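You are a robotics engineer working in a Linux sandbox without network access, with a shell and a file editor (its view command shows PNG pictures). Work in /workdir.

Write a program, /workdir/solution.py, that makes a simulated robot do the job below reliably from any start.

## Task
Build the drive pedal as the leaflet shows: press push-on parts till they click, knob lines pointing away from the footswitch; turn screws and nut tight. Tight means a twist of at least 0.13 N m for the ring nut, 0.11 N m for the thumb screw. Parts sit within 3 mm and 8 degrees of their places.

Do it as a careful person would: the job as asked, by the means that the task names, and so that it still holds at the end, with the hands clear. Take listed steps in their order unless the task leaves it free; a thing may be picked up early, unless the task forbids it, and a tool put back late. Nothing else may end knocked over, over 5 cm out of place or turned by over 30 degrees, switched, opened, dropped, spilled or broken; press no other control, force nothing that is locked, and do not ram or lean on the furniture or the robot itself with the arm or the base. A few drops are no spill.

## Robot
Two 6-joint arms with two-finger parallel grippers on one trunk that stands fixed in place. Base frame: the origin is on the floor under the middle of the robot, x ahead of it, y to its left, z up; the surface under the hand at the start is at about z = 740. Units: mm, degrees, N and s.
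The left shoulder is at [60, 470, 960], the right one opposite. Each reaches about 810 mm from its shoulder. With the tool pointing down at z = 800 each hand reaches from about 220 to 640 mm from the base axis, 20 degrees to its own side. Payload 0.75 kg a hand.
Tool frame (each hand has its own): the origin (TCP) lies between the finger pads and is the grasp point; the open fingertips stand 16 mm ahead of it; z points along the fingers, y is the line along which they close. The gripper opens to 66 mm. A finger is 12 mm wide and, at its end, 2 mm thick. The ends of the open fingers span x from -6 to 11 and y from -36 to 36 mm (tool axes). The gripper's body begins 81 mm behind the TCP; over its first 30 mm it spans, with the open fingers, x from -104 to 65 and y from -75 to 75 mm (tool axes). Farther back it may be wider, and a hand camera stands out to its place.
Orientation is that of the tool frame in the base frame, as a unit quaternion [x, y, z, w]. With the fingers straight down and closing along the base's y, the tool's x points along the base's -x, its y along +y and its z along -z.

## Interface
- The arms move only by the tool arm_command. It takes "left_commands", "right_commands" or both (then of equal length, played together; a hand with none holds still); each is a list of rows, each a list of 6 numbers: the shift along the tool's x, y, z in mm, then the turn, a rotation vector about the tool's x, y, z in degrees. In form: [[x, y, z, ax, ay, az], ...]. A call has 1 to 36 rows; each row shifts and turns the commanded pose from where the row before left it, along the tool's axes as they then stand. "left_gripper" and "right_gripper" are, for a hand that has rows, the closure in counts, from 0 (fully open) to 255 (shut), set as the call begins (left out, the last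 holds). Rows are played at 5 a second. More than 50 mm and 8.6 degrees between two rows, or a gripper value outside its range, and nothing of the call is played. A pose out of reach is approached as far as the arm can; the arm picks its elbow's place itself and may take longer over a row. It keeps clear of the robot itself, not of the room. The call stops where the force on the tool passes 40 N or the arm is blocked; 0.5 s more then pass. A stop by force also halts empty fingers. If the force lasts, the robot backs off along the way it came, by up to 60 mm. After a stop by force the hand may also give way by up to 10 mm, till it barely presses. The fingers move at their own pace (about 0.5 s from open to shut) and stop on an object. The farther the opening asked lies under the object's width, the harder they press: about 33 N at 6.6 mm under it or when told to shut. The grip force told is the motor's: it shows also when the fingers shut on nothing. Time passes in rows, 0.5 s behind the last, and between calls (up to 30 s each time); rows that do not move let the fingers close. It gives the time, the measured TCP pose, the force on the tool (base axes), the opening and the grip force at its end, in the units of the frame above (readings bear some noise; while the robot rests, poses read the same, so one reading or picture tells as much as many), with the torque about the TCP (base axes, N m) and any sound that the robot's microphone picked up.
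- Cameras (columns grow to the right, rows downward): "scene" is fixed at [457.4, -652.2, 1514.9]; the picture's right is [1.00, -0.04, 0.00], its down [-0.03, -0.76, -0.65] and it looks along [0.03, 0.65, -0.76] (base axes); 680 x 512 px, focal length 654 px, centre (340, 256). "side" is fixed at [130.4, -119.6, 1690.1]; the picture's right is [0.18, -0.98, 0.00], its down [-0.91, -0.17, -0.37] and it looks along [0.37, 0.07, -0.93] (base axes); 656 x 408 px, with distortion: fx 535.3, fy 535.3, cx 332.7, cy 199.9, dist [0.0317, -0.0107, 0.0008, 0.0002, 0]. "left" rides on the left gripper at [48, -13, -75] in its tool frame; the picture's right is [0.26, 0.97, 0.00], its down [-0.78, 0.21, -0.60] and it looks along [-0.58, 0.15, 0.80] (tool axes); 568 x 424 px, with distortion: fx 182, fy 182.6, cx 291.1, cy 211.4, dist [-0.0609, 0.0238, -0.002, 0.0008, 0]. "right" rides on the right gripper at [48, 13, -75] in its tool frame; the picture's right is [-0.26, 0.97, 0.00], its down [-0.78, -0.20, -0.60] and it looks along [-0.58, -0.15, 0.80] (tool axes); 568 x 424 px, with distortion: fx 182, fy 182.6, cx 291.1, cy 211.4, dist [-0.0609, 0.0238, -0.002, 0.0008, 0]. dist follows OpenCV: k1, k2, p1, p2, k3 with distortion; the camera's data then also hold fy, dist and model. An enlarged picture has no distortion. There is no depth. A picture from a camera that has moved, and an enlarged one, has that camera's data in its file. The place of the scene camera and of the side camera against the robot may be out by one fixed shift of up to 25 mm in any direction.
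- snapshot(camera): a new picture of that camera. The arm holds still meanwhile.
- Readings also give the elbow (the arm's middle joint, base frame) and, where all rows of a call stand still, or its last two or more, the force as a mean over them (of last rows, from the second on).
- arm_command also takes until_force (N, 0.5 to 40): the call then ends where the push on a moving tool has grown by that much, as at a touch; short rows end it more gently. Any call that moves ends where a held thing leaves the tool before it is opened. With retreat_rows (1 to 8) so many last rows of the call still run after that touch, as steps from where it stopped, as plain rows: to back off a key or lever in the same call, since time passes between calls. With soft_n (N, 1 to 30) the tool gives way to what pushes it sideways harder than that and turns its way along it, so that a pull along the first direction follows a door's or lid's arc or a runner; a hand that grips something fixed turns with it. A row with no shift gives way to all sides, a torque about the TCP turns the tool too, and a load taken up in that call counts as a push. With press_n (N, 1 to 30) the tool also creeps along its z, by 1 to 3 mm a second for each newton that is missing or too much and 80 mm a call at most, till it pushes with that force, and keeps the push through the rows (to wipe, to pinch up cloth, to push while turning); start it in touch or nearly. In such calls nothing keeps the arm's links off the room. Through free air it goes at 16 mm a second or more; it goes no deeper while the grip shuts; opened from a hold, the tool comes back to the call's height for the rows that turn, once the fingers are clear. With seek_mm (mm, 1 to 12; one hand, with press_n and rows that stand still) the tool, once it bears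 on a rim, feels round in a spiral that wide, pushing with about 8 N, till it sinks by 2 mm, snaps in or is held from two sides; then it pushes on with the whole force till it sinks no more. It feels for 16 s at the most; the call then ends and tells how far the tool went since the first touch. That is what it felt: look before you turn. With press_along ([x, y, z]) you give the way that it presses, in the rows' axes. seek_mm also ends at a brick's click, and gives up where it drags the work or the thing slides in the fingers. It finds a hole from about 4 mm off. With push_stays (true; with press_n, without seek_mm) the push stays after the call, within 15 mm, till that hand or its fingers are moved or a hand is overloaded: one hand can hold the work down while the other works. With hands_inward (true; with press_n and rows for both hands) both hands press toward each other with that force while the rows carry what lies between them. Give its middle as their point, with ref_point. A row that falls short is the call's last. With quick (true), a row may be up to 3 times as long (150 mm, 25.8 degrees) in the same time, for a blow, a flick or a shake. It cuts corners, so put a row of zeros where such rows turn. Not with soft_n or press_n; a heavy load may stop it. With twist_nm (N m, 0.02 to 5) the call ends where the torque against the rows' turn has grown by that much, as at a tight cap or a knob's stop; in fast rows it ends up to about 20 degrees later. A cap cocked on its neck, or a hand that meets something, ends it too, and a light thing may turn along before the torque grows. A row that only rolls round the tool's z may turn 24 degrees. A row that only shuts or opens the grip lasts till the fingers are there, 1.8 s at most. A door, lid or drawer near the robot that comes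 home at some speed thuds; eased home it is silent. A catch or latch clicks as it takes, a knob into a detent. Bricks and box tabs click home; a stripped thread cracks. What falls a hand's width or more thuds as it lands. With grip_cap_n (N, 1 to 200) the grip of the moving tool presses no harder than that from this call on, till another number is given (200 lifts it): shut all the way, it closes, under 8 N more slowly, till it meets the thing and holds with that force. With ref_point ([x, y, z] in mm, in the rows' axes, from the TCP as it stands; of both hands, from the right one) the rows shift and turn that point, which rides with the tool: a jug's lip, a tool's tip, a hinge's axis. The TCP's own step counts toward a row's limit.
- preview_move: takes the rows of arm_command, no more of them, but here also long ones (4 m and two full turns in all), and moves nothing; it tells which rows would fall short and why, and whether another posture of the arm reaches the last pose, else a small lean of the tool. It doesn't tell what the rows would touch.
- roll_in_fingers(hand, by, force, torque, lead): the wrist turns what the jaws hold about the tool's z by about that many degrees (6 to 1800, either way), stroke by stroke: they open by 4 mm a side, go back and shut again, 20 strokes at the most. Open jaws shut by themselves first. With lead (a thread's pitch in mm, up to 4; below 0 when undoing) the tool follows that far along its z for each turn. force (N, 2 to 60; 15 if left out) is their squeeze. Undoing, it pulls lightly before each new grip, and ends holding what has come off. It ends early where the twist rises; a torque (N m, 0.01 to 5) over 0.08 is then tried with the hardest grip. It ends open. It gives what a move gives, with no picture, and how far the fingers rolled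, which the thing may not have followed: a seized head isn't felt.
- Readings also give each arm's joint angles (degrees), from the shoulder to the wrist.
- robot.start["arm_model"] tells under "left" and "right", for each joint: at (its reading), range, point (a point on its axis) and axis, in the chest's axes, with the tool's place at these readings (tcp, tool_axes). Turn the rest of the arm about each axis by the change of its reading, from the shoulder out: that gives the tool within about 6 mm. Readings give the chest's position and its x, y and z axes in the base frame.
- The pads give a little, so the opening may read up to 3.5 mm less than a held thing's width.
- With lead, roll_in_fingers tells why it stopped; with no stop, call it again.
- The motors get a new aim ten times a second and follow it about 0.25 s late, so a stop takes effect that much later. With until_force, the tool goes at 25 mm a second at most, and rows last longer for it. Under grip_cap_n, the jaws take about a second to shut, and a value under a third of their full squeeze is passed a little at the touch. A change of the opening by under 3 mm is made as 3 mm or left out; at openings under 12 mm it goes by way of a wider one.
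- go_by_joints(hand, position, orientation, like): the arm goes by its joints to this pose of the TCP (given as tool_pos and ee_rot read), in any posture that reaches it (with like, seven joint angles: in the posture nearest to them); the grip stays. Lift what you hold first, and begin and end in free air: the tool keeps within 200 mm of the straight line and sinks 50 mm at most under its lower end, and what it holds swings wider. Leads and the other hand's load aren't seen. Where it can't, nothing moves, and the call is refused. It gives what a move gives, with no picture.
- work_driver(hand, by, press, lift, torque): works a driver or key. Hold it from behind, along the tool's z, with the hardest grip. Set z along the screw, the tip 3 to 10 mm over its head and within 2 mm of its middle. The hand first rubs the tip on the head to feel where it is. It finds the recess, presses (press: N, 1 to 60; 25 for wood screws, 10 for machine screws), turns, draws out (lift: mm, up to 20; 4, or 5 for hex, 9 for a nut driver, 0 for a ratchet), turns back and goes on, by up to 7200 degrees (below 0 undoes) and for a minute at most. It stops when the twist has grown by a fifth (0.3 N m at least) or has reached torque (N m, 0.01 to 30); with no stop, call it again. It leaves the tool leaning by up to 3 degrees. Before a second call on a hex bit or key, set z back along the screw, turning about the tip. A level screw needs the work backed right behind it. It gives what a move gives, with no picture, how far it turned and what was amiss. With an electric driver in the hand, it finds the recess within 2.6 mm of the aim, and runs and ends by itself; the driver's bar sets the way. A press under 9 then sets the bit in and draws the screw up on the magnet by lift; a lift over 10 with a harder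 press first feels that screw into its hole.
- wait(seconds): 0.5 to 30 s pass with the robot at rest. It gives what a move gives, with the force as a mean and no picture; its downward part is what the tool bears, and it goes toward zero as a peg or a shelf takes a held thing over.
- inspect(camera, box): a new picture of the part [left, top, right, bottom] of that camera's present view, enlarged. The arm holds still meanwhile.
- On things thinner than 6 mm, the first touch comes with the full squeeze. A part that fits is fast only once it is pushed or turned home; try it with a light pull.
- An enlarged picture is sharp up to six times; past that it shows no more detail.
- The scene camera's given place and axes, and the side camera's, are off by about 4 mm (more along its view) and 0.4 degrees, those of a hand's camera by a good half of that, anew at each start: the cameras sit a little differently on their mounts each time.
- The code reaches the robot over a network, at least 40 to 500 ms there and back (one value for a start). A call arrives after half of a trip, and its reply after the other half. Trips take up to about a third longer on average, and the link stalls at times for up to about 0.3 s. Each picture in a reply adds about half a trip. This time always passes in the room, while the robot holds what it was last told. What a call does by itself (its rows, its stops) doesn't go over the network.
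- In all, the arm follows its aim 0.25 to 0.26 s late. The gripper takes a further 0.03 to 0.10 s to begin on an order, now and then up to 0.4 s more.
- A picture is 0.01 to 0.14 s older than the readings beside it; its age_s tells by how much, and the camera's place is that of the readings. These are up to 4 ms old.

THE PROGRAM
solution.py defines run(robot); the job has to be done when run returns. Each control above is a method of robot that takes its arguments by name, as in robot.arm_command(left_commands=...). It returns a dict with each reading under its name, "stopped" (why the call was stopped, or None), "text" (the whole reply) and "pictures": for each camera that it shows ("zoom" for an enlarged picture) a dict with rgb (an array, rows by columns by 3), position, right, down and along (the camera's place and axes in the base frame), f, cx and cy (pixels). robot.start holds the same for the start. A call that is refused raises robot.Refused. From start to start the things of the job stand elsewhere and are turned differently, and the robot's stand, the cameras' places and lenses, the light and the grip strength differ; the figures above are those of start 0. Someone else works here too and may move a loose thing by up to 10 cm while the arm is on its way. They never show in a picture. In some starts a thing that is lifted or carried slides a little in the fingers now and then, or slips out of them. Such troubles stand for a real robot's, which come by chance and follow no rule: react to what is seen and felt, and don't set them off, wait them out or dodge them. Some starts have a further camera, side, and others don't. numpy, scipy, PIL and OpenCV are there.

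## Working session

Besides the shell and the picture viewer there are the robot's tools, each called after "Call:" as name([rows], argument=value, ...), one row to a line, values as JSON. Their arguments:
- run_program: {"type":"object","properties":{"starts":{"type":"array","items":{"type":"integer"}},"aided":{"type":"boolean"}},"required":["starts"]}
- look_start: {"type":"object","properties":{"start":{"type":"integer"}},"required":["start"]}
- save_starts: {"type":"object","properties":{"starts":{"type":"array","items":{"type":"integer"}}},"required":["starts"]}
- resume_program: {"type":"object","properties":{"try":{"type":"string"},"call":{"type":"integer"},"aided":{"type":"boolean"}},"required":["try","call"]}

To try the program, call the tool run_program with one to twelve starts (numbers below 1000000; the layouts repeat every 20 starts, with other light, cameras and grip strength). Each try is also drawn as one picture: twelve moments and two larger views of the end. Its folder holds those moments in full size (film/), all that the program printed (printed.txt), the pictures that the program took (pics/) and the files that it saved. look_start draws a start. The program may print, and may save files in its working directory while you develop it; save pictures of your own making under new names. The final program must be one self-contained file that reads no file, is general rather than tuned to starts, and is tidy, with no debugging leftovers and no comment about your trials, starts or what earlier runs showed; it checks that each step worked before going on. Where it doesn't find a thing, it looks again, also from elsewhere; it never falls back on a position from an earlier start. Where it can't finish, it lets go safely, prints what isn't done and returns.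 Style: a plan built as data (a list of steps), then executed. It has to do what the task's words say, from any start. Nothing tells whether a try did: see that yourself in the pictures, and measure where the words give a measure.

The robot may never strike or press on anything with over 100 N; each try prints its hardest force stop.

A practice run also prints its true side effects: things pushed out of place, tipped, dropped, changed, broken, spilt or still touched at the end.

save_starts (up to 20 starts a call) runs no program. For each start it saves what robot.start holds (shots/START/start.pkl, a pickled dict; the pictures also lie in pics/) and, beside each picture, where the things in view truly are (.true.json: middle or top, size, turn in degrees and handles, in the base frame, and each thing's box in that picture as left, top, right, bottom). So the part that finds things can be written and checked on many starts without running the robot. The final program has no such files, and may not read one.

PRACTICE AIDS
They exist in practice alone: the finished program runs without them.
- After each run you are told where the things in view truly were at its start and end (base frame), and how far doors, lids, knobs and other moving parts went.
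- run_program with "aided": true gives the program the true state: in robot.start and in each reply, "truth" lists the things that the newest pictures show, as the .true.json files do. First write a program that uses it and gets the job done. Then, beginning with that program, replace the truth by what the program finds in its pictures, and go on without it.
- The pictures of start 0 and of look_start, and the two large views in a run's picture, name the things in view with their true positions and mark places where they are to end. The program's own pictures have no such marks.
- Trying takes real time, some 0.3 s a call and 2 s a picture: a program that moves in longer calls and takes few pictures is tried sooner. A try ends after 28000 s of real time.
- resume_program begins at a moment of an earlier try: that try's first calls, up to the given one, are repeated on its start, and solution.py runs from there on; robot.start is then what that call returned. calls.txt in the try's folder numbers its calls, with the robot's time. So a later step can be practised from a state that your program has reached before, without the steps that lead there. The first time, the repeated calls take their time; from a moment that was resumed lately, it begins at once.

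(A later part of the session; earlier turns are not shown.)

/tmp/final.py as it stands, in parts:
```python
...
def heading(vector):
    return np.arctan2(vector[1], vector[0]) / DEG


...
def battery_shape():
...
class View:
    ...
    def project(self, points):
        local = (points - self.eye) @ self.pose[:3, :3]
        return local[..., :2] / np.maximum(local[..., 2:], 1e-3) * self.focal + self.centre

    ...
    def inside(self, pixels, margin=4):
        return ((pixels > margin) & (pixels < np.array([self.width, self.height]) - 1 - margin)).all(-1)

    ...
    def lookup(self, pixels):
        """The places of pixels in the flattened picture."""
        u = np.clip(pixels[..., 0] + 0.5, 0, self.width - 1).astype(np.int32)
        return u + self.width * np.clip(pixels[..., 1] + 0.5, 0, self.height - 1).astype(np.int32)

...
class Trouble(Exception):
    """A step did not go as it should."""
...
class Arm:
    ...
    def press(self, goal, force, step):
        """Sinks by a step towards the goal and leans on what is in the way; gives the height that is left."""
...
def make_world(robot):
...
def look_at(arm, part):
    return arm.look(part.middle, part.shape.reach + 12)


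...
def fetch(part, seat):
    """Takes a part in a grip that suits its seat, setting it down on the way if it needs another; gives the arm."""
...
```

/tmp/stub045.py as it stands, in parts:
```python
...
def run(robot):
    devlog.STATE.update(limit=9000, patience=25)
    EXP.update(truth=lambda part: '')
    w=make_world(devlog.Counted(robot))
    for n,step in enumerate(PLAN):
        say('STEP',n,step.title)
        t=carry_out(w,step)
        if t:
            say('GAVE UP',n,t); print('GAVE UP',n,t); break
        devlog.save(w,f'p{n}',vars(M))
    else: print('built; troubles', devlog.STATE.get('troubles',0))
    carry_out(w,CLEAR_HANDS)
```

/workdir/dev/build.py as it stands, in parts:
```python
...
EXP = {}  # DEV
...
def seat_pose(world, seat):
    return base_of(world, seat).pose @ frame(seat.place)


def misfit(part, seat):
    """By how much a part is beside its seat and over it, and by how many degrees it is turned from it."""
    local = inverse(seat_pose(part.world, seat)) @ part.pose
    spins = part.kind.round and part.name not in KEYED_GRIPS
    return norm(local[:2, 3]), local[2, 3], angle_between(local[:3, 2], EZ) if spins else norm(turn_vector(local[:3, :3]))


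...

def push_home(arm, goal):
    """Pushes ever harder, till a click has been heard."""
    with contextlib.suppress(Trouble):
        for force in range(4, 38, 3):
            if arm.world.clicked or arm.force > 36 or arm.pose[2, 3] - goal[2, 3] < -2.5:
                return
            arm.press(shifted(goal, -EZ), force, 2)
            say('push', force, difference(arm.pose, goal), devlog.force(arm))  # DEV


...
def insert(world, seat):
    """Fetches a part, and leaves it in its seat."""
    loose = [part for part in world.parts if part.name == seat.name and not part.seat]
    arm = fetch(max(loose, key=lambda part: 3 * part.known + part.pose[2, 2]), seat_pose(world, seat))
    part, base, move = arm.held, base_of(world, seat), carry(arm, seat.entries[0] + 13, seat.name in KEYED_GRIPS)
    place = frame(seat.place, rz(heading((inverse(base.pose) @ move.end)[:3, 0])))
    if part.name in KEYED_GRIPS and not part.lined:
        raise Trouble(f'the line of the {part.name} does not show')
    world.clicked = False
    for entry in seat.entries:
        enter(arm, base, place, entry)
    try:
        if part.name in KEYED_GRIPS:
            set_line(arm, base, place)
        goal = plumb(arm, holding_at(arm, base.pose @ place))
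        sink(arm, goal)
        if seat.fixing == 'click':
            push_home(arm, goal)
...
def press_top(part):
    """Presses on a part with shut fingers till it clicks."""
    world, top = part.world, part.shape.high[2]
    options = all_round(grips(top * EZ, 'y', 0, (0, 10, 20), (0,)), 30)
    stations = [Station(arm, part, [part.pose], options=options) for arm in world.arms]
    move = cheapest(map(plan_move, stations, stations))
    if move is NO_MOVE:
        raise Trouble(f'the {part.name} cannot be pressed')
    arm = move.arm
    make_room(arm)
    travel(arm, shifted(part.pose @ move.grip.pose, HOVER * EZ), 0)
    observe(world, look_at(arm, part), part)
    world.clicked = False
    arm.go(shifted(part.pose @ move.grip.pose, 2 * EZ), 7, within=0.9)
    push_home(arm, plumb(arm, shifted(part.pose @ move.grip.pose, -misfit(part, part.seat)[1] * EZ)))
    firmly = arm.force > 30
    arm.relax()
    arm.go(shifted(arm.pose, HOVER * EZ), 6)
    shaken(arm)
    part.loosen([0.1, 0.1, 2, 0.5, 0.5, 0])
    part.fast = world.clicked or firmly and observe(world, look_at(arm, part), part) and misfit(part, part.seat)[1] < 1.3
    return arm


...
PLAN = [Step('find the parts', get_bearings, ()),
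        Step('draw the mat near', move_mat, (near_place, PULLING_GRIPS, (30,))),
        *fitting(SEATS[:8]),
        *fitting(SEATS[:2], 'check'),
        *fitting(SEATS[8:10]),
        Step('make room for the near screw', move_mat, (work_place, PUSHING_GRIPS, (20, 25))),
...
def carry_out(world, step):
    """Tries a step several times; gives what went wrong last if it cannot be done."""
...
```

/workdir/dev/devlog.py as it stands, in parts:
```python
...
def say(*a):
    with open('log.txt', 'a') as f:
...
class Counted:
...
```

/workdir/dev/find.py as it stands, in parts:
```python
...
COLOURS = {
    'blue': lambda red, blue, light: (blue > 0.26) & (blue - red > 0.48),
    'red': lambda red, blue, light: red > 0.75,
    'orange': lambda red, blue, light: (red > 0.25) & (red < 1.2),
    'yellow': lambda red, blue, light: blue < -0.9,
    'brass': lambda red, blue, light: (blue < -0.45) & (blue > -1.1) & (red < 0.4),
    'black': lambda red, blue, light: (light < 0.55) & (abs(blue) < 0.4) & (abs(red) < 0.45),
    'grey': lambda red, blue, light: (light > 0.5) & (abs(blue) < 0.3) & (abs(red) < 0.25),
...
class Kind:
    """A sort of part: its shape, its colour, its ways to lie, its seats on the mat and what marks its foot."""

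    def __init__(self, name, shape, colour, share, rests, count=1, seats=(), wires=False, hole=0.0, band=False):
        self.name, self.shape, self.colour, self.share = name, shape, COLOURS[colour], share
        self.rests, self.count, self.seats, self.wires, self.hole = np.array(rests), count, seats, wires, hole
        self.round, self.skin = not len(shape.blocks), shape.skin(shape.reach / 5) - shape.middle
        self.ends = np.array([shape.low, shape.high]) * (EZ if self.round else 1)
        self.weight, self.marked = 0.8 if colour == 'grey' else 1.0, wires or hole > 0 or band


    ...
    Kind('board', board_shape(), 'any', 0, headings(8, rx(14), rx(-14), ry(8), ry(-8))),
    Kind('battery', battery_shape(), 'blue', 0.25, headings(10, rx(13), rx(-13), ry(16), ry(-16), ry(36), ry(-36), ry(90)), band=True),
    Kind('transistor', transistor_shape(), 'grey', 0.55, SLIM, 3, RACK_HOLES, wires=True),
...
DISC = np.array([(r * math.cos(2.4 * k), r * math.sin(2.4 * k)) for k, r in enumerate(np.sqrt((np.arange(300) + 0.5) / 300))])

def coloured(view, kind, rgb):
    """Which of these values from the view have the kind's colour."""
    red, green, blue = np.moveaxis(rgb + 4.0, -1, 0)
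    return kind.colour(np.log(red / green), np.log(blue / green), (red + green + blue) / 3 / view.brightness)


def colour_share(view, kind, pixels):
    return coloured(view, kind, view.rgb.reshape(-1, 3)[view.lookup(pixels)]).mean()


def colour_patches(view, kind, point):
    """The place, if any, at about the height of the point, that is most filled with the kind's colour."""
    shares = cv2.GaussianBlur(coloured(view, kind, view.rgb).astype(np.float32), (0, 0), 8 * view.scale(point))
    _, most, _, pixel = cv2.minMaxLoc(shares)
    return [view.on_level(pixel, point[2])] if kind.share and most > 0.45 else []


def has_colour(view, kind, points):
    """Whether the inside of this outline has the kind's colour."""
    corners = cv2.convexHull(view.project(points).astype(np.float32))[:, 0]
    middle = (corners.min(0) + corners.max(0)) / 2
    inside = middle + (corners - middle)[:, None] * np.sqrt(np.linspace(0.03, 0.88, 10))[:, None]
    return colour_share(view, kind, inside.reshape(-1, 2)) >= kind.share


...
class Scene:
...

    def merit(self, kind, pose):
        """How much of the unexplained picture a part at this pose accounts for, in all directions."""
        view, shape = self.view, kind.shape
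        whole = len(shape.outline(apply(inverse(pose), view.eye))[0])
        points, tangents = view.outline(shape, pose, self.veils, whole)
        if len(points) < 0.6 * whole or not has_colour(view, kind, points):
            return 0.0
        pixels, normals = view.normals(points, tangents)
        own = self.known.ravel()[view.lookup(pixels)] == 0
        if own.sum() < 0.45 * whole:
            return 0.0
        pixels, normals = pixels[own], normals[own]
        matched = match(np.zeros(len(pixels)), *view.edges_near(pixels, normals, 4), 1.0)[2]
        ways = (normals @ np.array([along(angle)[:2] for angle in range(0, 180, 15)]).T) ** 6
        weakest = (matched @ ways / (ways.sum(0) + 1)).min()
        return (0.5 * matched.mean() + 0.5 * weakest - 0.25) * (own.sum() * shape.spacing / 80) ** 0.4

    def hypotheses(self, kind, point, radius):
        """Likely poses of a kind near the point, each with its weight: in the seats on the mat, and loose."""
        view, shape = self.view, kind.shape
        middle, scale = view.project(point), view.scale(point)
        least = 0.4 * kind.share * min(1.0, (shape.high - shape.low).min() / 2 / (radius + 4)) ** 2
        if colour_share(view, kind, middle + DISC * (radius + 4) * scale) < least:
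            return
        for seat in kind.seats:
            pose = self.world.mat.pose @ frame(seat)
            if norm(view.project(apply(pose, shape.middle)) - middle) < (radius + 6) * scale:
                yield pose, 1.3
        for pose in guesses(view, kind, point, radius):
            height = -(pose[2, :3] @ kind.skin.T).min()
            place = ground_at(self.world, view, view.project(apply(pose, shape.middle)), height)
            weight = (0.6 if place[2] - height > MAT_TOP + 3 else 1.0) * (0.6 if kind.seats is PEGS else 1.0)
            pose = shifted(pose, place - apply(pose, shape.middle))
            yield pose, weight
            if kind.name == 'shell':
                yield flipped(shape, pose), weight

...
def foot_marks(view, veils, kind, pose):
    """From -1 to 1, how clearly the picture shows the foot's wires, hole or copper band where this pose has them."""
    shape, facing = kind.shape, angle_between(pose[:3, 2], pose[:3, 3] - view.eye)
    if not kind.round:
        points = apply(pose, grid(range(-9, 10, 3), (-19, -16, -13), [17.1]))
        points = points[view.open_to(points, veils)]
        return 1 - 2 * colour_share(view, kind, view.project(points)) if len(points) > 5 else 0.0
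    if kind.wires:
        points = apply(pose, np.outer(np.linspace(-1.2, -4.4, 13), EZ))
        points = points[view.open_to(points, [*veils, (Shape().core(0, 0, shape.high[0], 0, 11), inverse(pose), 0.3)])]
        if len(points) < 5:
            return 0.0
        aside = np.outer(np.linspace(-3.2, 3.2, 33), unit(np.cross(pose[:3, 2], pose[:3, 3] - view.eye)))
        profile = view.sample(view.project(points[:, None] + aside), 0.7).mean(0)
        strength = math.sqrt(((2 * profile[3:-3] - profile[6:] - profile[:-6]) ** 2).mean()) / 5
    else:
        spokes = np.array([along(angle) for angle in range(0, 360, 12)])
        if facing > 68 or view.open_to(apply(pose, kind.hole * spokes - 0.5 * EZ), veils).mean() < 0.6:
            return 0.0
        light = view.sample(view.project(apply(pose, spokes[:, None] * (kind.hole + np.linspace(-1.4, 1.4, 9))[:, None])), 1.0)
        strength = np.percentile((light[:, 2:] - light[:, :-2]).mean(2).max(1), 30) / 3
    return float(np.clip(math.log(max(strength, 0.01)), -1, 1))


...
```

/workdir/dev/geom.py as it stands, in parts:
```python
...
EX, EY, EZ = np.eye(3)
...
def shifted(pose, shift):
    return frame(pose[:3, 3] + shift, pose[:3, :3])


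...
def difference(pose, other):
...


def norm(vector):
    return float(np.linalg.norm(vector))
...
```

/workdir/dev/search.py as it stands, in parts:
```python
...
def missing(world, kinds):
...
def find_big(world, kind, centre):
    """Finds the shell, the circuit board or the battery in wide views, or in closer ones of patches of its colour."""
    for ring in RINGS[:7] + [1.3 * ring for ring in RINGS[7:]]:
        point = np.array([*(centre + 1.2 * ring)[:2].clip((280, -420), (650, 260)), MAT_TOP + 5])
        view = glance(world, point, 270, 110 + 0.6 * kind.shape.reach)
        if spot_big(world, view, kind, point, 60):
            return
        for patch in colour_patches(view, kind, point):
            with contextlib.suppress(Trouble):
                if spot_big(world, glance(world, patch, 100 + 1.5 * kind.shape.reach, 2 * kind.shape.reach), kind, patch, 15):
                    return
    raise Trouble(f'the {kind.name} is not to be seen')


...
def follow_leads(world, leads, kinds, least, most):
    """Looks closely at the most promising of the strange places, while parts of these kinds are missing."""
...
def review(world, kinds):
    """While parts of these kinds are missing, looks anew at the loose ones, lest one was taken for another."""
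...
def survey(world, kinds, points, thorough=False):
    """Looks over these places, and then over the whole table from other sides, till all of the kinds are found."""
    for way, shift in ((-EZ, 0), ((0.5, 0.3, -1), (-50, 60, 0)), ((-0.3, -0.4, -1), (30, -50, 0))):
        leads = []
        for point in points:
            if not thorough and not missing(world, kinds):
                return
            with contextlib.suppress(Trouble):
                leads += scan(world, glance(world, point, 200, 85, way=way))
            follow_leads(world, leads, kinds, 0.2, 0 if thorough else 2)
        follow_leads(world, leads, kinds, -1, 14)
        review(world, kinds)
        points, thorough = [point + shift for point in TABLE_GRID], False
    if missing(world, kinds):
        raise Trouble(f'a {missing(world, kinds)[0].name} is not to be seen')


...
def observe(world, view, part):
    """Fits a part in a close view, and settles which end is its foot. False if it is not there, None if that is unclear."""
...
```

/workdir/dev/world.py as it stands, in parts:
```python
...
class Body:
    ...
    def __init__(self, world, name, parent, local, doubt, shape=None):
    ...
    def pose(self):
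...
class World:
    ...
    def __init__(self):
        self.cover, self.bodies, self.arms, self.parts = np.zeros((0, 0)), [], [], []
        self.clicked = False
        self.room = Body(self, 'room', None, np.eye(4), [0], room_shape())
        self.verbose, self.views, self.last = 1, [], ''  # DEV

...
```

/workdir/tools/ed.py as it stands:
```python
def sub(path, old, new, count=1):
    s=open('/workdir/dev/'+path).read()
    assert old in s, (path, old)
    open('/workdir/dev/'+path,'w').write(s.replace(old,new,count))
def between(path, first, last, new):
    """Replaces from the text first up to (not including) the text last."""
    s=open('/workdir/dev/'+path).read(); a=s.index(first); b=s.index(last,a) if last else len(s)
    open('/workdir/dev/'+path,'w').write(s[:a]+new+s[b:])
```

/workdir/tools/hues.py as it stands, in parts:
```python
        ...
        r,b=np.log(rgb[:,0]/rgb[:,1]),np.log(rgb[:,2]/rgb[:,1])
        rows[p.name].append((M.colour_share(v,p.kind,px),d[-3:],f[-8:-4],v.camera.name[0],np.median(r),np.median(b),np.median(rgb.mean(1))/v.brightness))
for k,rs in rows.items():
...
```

View /workdir/view/s.png

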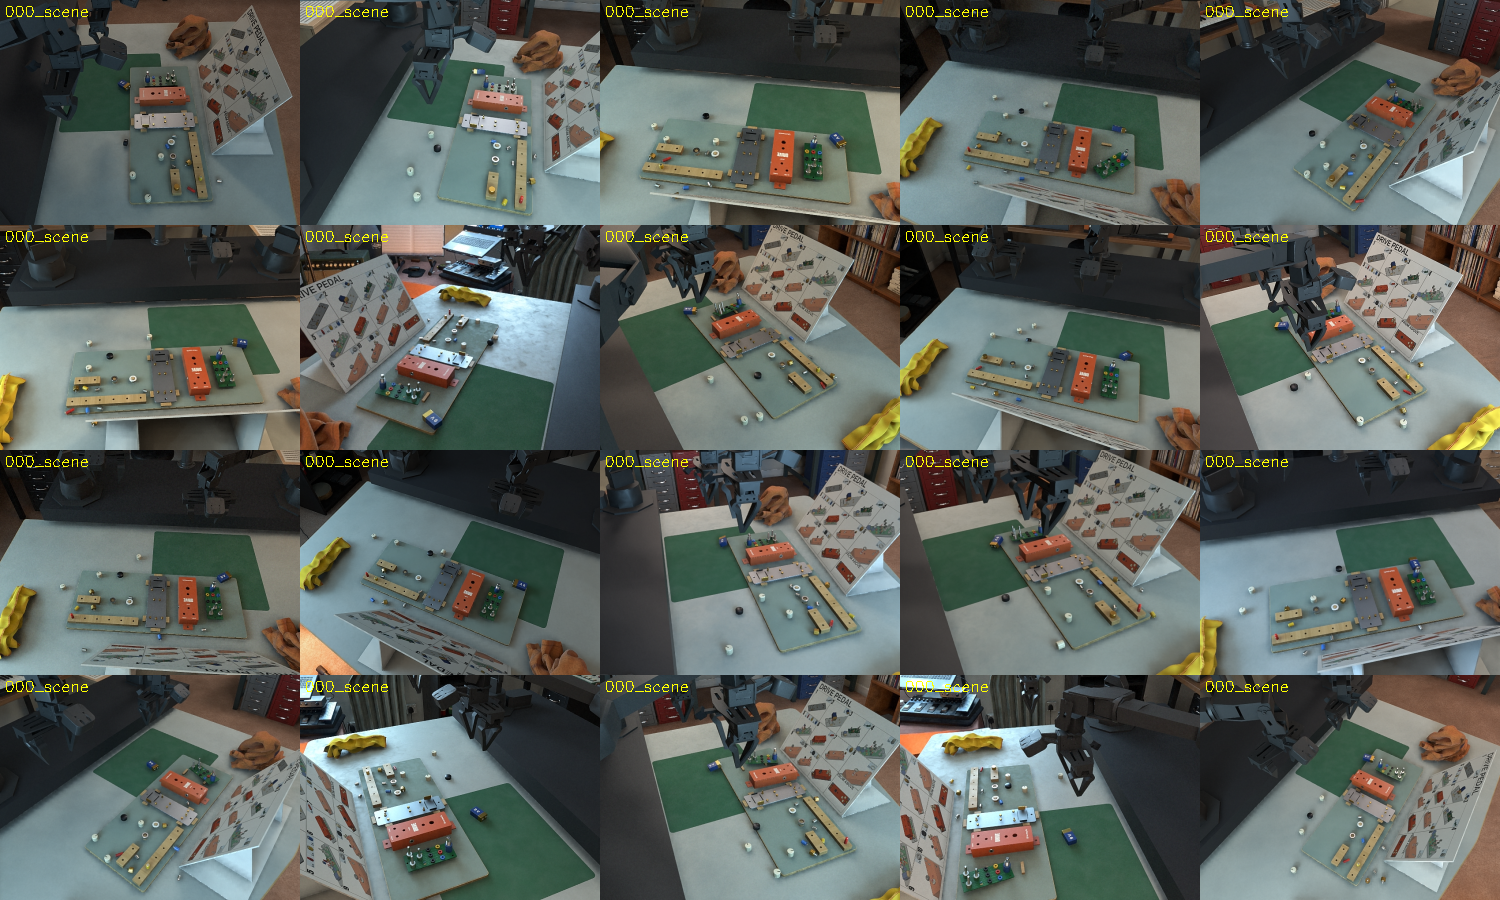

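```bash
cd /workdir; cp -r dev /tmp/dev_052; cat > /tmp/e1.py <<'EOF'
from ed import *
sub('build.py','''def push_home(arm, goal):
    """Pushes ever harder, till a click has been heard."""
    with contextlib.suppress(Trouble):
        for force in range(4, 38, 3):
            if arm.world.clicked or arm.force > 36 or arm.pose[2, 3] - goal[2, 3] < -2.5:
                return
            arm.press(shifted(goal, -EZ), force, 2)
            say('push', force, difference(arm.pose, goal), devlog.force(arm))  # DEV
''','''def push_home(arm, goal, most):
    """Pushes ever harder, up to the given force, till a click has been heard or the fingers slide."""
    with contextlib.suppress(Trouble):
        for force in range(4, most + 1, 3):
            height = arm.pose[2, 3]
            if arm.world.clicked or arm.force > 36 or height - goal[2, 3] < -2.5:
                return
            arm.press(shifted(goal, -EZ), force, 2)
            say('push', force, difference(arm.pose, goal), devlog.force(arm))  # DEV
            if arm.held and force > 18 and height - arm.pose[2, 3] > 0.6:
                return
''')
sub('build.py','''    loose = [part for part in world.parts if part.name == seat.name and not part.seat]
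    arm = fetch(max(loose, key=lambda part: 3 * part.known + part.pose[2, 2]), seat_pose(world, seat))
''','''    def fitness(part):
        return part.known * (3 + 5 * (norm(misfit(part, seat)[:2]) < 25)) + part.pose[2, 2]

    loose = [part for part in world.parts if part.name == seat.name and not part.seat]
    arm = fetch(max(loose, key=fitness), seat_pose(world, seat))
''')
sub('build.py','''            push_home(arm, goal)
    finally''','''            push_home(arm, goal, 25)
    finally''')
sub('build.py','''    """Presses on a part with shut fingers till it clicks."""''','''    """Presses on a part with shut fingers till it clicks, or has borne several firm presses and is seen to be down."""''')
sub('build.py','''-misfit(part, part.seat)[1] * EZ)))
    firmly = arm.force > 30
''','''-misfit(part, part.seat)[1] * EZ)), 37)
    world.presses[part.seat] += arm.force > 30
''')
sub('build.py','''    part.fast = world.clicked or firmly and observe(world, look_at(arm, part), part) and misfit(part, part.seat)[1] < 1.3
''','''    presses = world.presses[part.seat]
    part.fast = world.clicked or presses and observe(world, look_at(arm, part), part) and misfit(part, part.seat)[1] < 0.3 * presses
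''')
sub('world.py','''        self.clicked = False
        self.room''','''        self.clicked, self.presses, self.overlooked = False, collections.Counter(), collections.Counter()
        self.room''')
sub('find.py','''    'black': lambda''','''    'copper': lambda red, blue, light: (blue < -0.4) & (abs(red) < 0.42),
    'black': lambda''')
sub('find.py','''    """A sort of part: its shape, its colour, its ways''','''    """A sort of part: its shape, its colours, its ways''')
sub('find.py','''    def __init__(self, name, shape, colour, share, rests, count=1, seats=(), wires=False, hole=0.0, band=False):
        self.name, self.shape, self.colour, self.share = name, shape, COLOURS[colour], share''','''    def __init__(self, name, shape, colours, share, rests, count=1, seats=(), wires=False, hole=0.0, band=False):
        self.name, self.shape, self.colours, self.share = name, shape, colours.split(), share''')
sub('find.py',"0.8 if colour == 'grey'","0.8 if colours == 'grey'")
sub('find.py',"battery_shape(), 'blue', 0.25, headings","battery_shape(), 'blue copper', 0.18,\n         headings")
sub('find.py','''def coloured(view, kind, rgb):
    """Which of these values from the view have the kind's colour."""
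    red, green, blue = np.moveaxis(rgb + 4.0, -1, 0)
    return kind.colour(np.log(red / green), np.log(blue / green), (red + green + blue) / 3 / view.brightness)


def colour_share(view, kind, pixels):
    return coloured(view, kind, view.rgb.reshape(-1, 3)[view.lookup(pixels)]).mean()
''','''def coloured(view, colours, rgb):
    """Which of these values from the view have one of the colours."""
    red, green, blue = np.moveaxis(rgb + 4.0, -1, 0)
    tones = np.log(red / green), np.log(blue / green), (red + green + blue) / 3 / view.brightness
    return np.any([COLOURS[colour](*tones) for colour in colours], 0)


def colour_share(view, colours, pixels):
    return coloured(view, colours, view.rgb.reshape(-1, 3)[view.lookup(pixels)]).mean()
''')
sub('find.py','''that is most filled with the kind's colour."""
    shares = cv2.GaussianBlur(coloured(view, kind, view.rgb)''','''that is most filled with the kind's first colour."""
    shares = cv2.GaussianBlur(coloured(view, kind.colours[:1], view.rgb)''')
sub('find.py','''def has_colour(view, kind, points):
    """Whether the inside of this outline has the kind's colour."""''','''def filling(view, colours, points):
    """How much of the inside of this outline has one of the colours."""''')
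sub('find.py',"return colour_share(view, kind, inside.reshape(-1, 2)) >= kind.share","return colour_share(view, colours, inside.reshape(-1, 2))")
sub('find.py','''    def merit(self, kind, pose):''','''    def least_share(self, kind):
        """How much of a part has to show its colour: the less, the longer it has been searched for, as light may glare."""
        return kind.share - 0.12 * self.world.overlooked[kind.name]

    def merit(self, kind, pose):''')
sub('find.py',"or not has_colour(view, kind, points):","or filling(view, kind.colours, points) < self.least_share(kind):")
sub('find.py',"least = 0.4 * kind.share * min(","least = 0.4 * self.least_share(kind) * min(")
sub('find.py',"if colour_share(view, kind, middle + DISC","if colour_share(view, kind.colours, middle + DISC")
sub('find.py',"return 1 - 2 * colour_share(view, kind, view.project(points)) if len(points) > 5 else 0.0","return 2 * colour_share(view, ['copper'], view.project(points)) - 1 if len(points) > 5 else 0.0")
sub('search.py','''                    return
    raise Trouble(f'the {kind.name} is not to be seen')''','''                    return
    world.overlooked[kind.name] += 1
    raise Trouble(f'the {kind.name} is not to be seen')''')
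sub('search.py','''        follow_leads(world, leads, kinds, -1, 14)
        review(world, kinds)
''','''        follow_leads(world, leads, kinds, -1, 14)
        review(world, kinds)
        world.overlooked.update(kind.name for kind in missing(world, kinds))
''')
EOF
PYTHONPATH=tools python3 /tmp/e1.py; grep -n "has_colour\|\.colour\b" dev/*.py tools/hues.py; head -12 dev/geom.py; sed -i 's/M.colour_share(v,p.kind,px)/M.colour_share(v,p.kind.colours,px)/' tools/hues.py; cat tools/make.py
```

```text
import collections
import contextlib
import functools
import itertools
import math
import re

import cv2
import numpy as np
from scipy.linalg import block_diag
from scipy.spatial import ConvexHull
from scipy.spatial.transform import Rotation
"""Joins the dev modules into one self-contained file: tools/make.py [target]"""
import ast, re, sys
ORDER = 'geom shape models vis world arm motion find search grasp mat build'.split()
chunks = []
for name in ORDER:
    lines = [l for l in open(f'/workdir/dev/{name}.py').read().split('\n') if not l.rstrip().endswith('# DEV')]
    chunks.append('\n'.join(lines).strip('\n'))
text = re.sub(r'\n{4,}', '\n\n\n', '\n\n\n'.join(chunks)) + '\n'
ast.parse(text)
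for word in ('DEV', 'devlog', 'say(', 'EXP', 'note(', 'verbose', 'truth', 'open('):
    for n, l in enumerate(text.split('\n'), 1):
        if word in l: print('LEFTOVER', n, l.strip()[:120])
open(sys.argv[1] if len(sys.argv) > 1 else '/workdir/solution.py', 'w').write(text)
print(text.count('\n'), 'lines; longest', max(map(len, text.split('\n'))))
```

```bash
cd /workdir; cat > /tmp/e2.py <<'EOF'
from ed import *
sub('build.py','''    world.clicked = False
    for entry in seat.entries:''','''    world.clicked, world.presses[seat] = False, 0
    for entry in seat.entries:''')
EOF
PYTHONPATH=tools python3 /tmp/e2.py; cp solution.py /tmp/stub045.py; sed -i 's/limit=9000/limit=12000/' /tmp/stub045.py
cat > solution.py <<'EOF'
import sys, os; sys.path.insert(0,'/workdir/dev')
import build as M, devlog
from build import *
def run(robot):
    devlog.STATE.update(limit=1800, patience=4)
    EXP.update(truth=lambda part: '')
    w=make_world(devlog.Counted(robot))
    t=carry_out(w,PLAN[0])
    print('found', t, dict(w.overlooked), devlog.STATE.get('troubles',0))
    say('FOUND', t, dict(w.overlooked))
    for p in w.parts: say('PART', p.name, p.known, p.middle, p.pose[:3,2], heading(p.pose[:3,0]), p.footing)
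EOF
rm -f runs/052_*/k*.pkl.tmp; du -sh runs; for d in runs/052_*; do rm -rf $d/pics; done; du -sh runs; df -h /workdir | tail -1
```

```text
4.1G	runs
2.9G	runs
/dev/vda        252G  4.6G   77G   6% /
```

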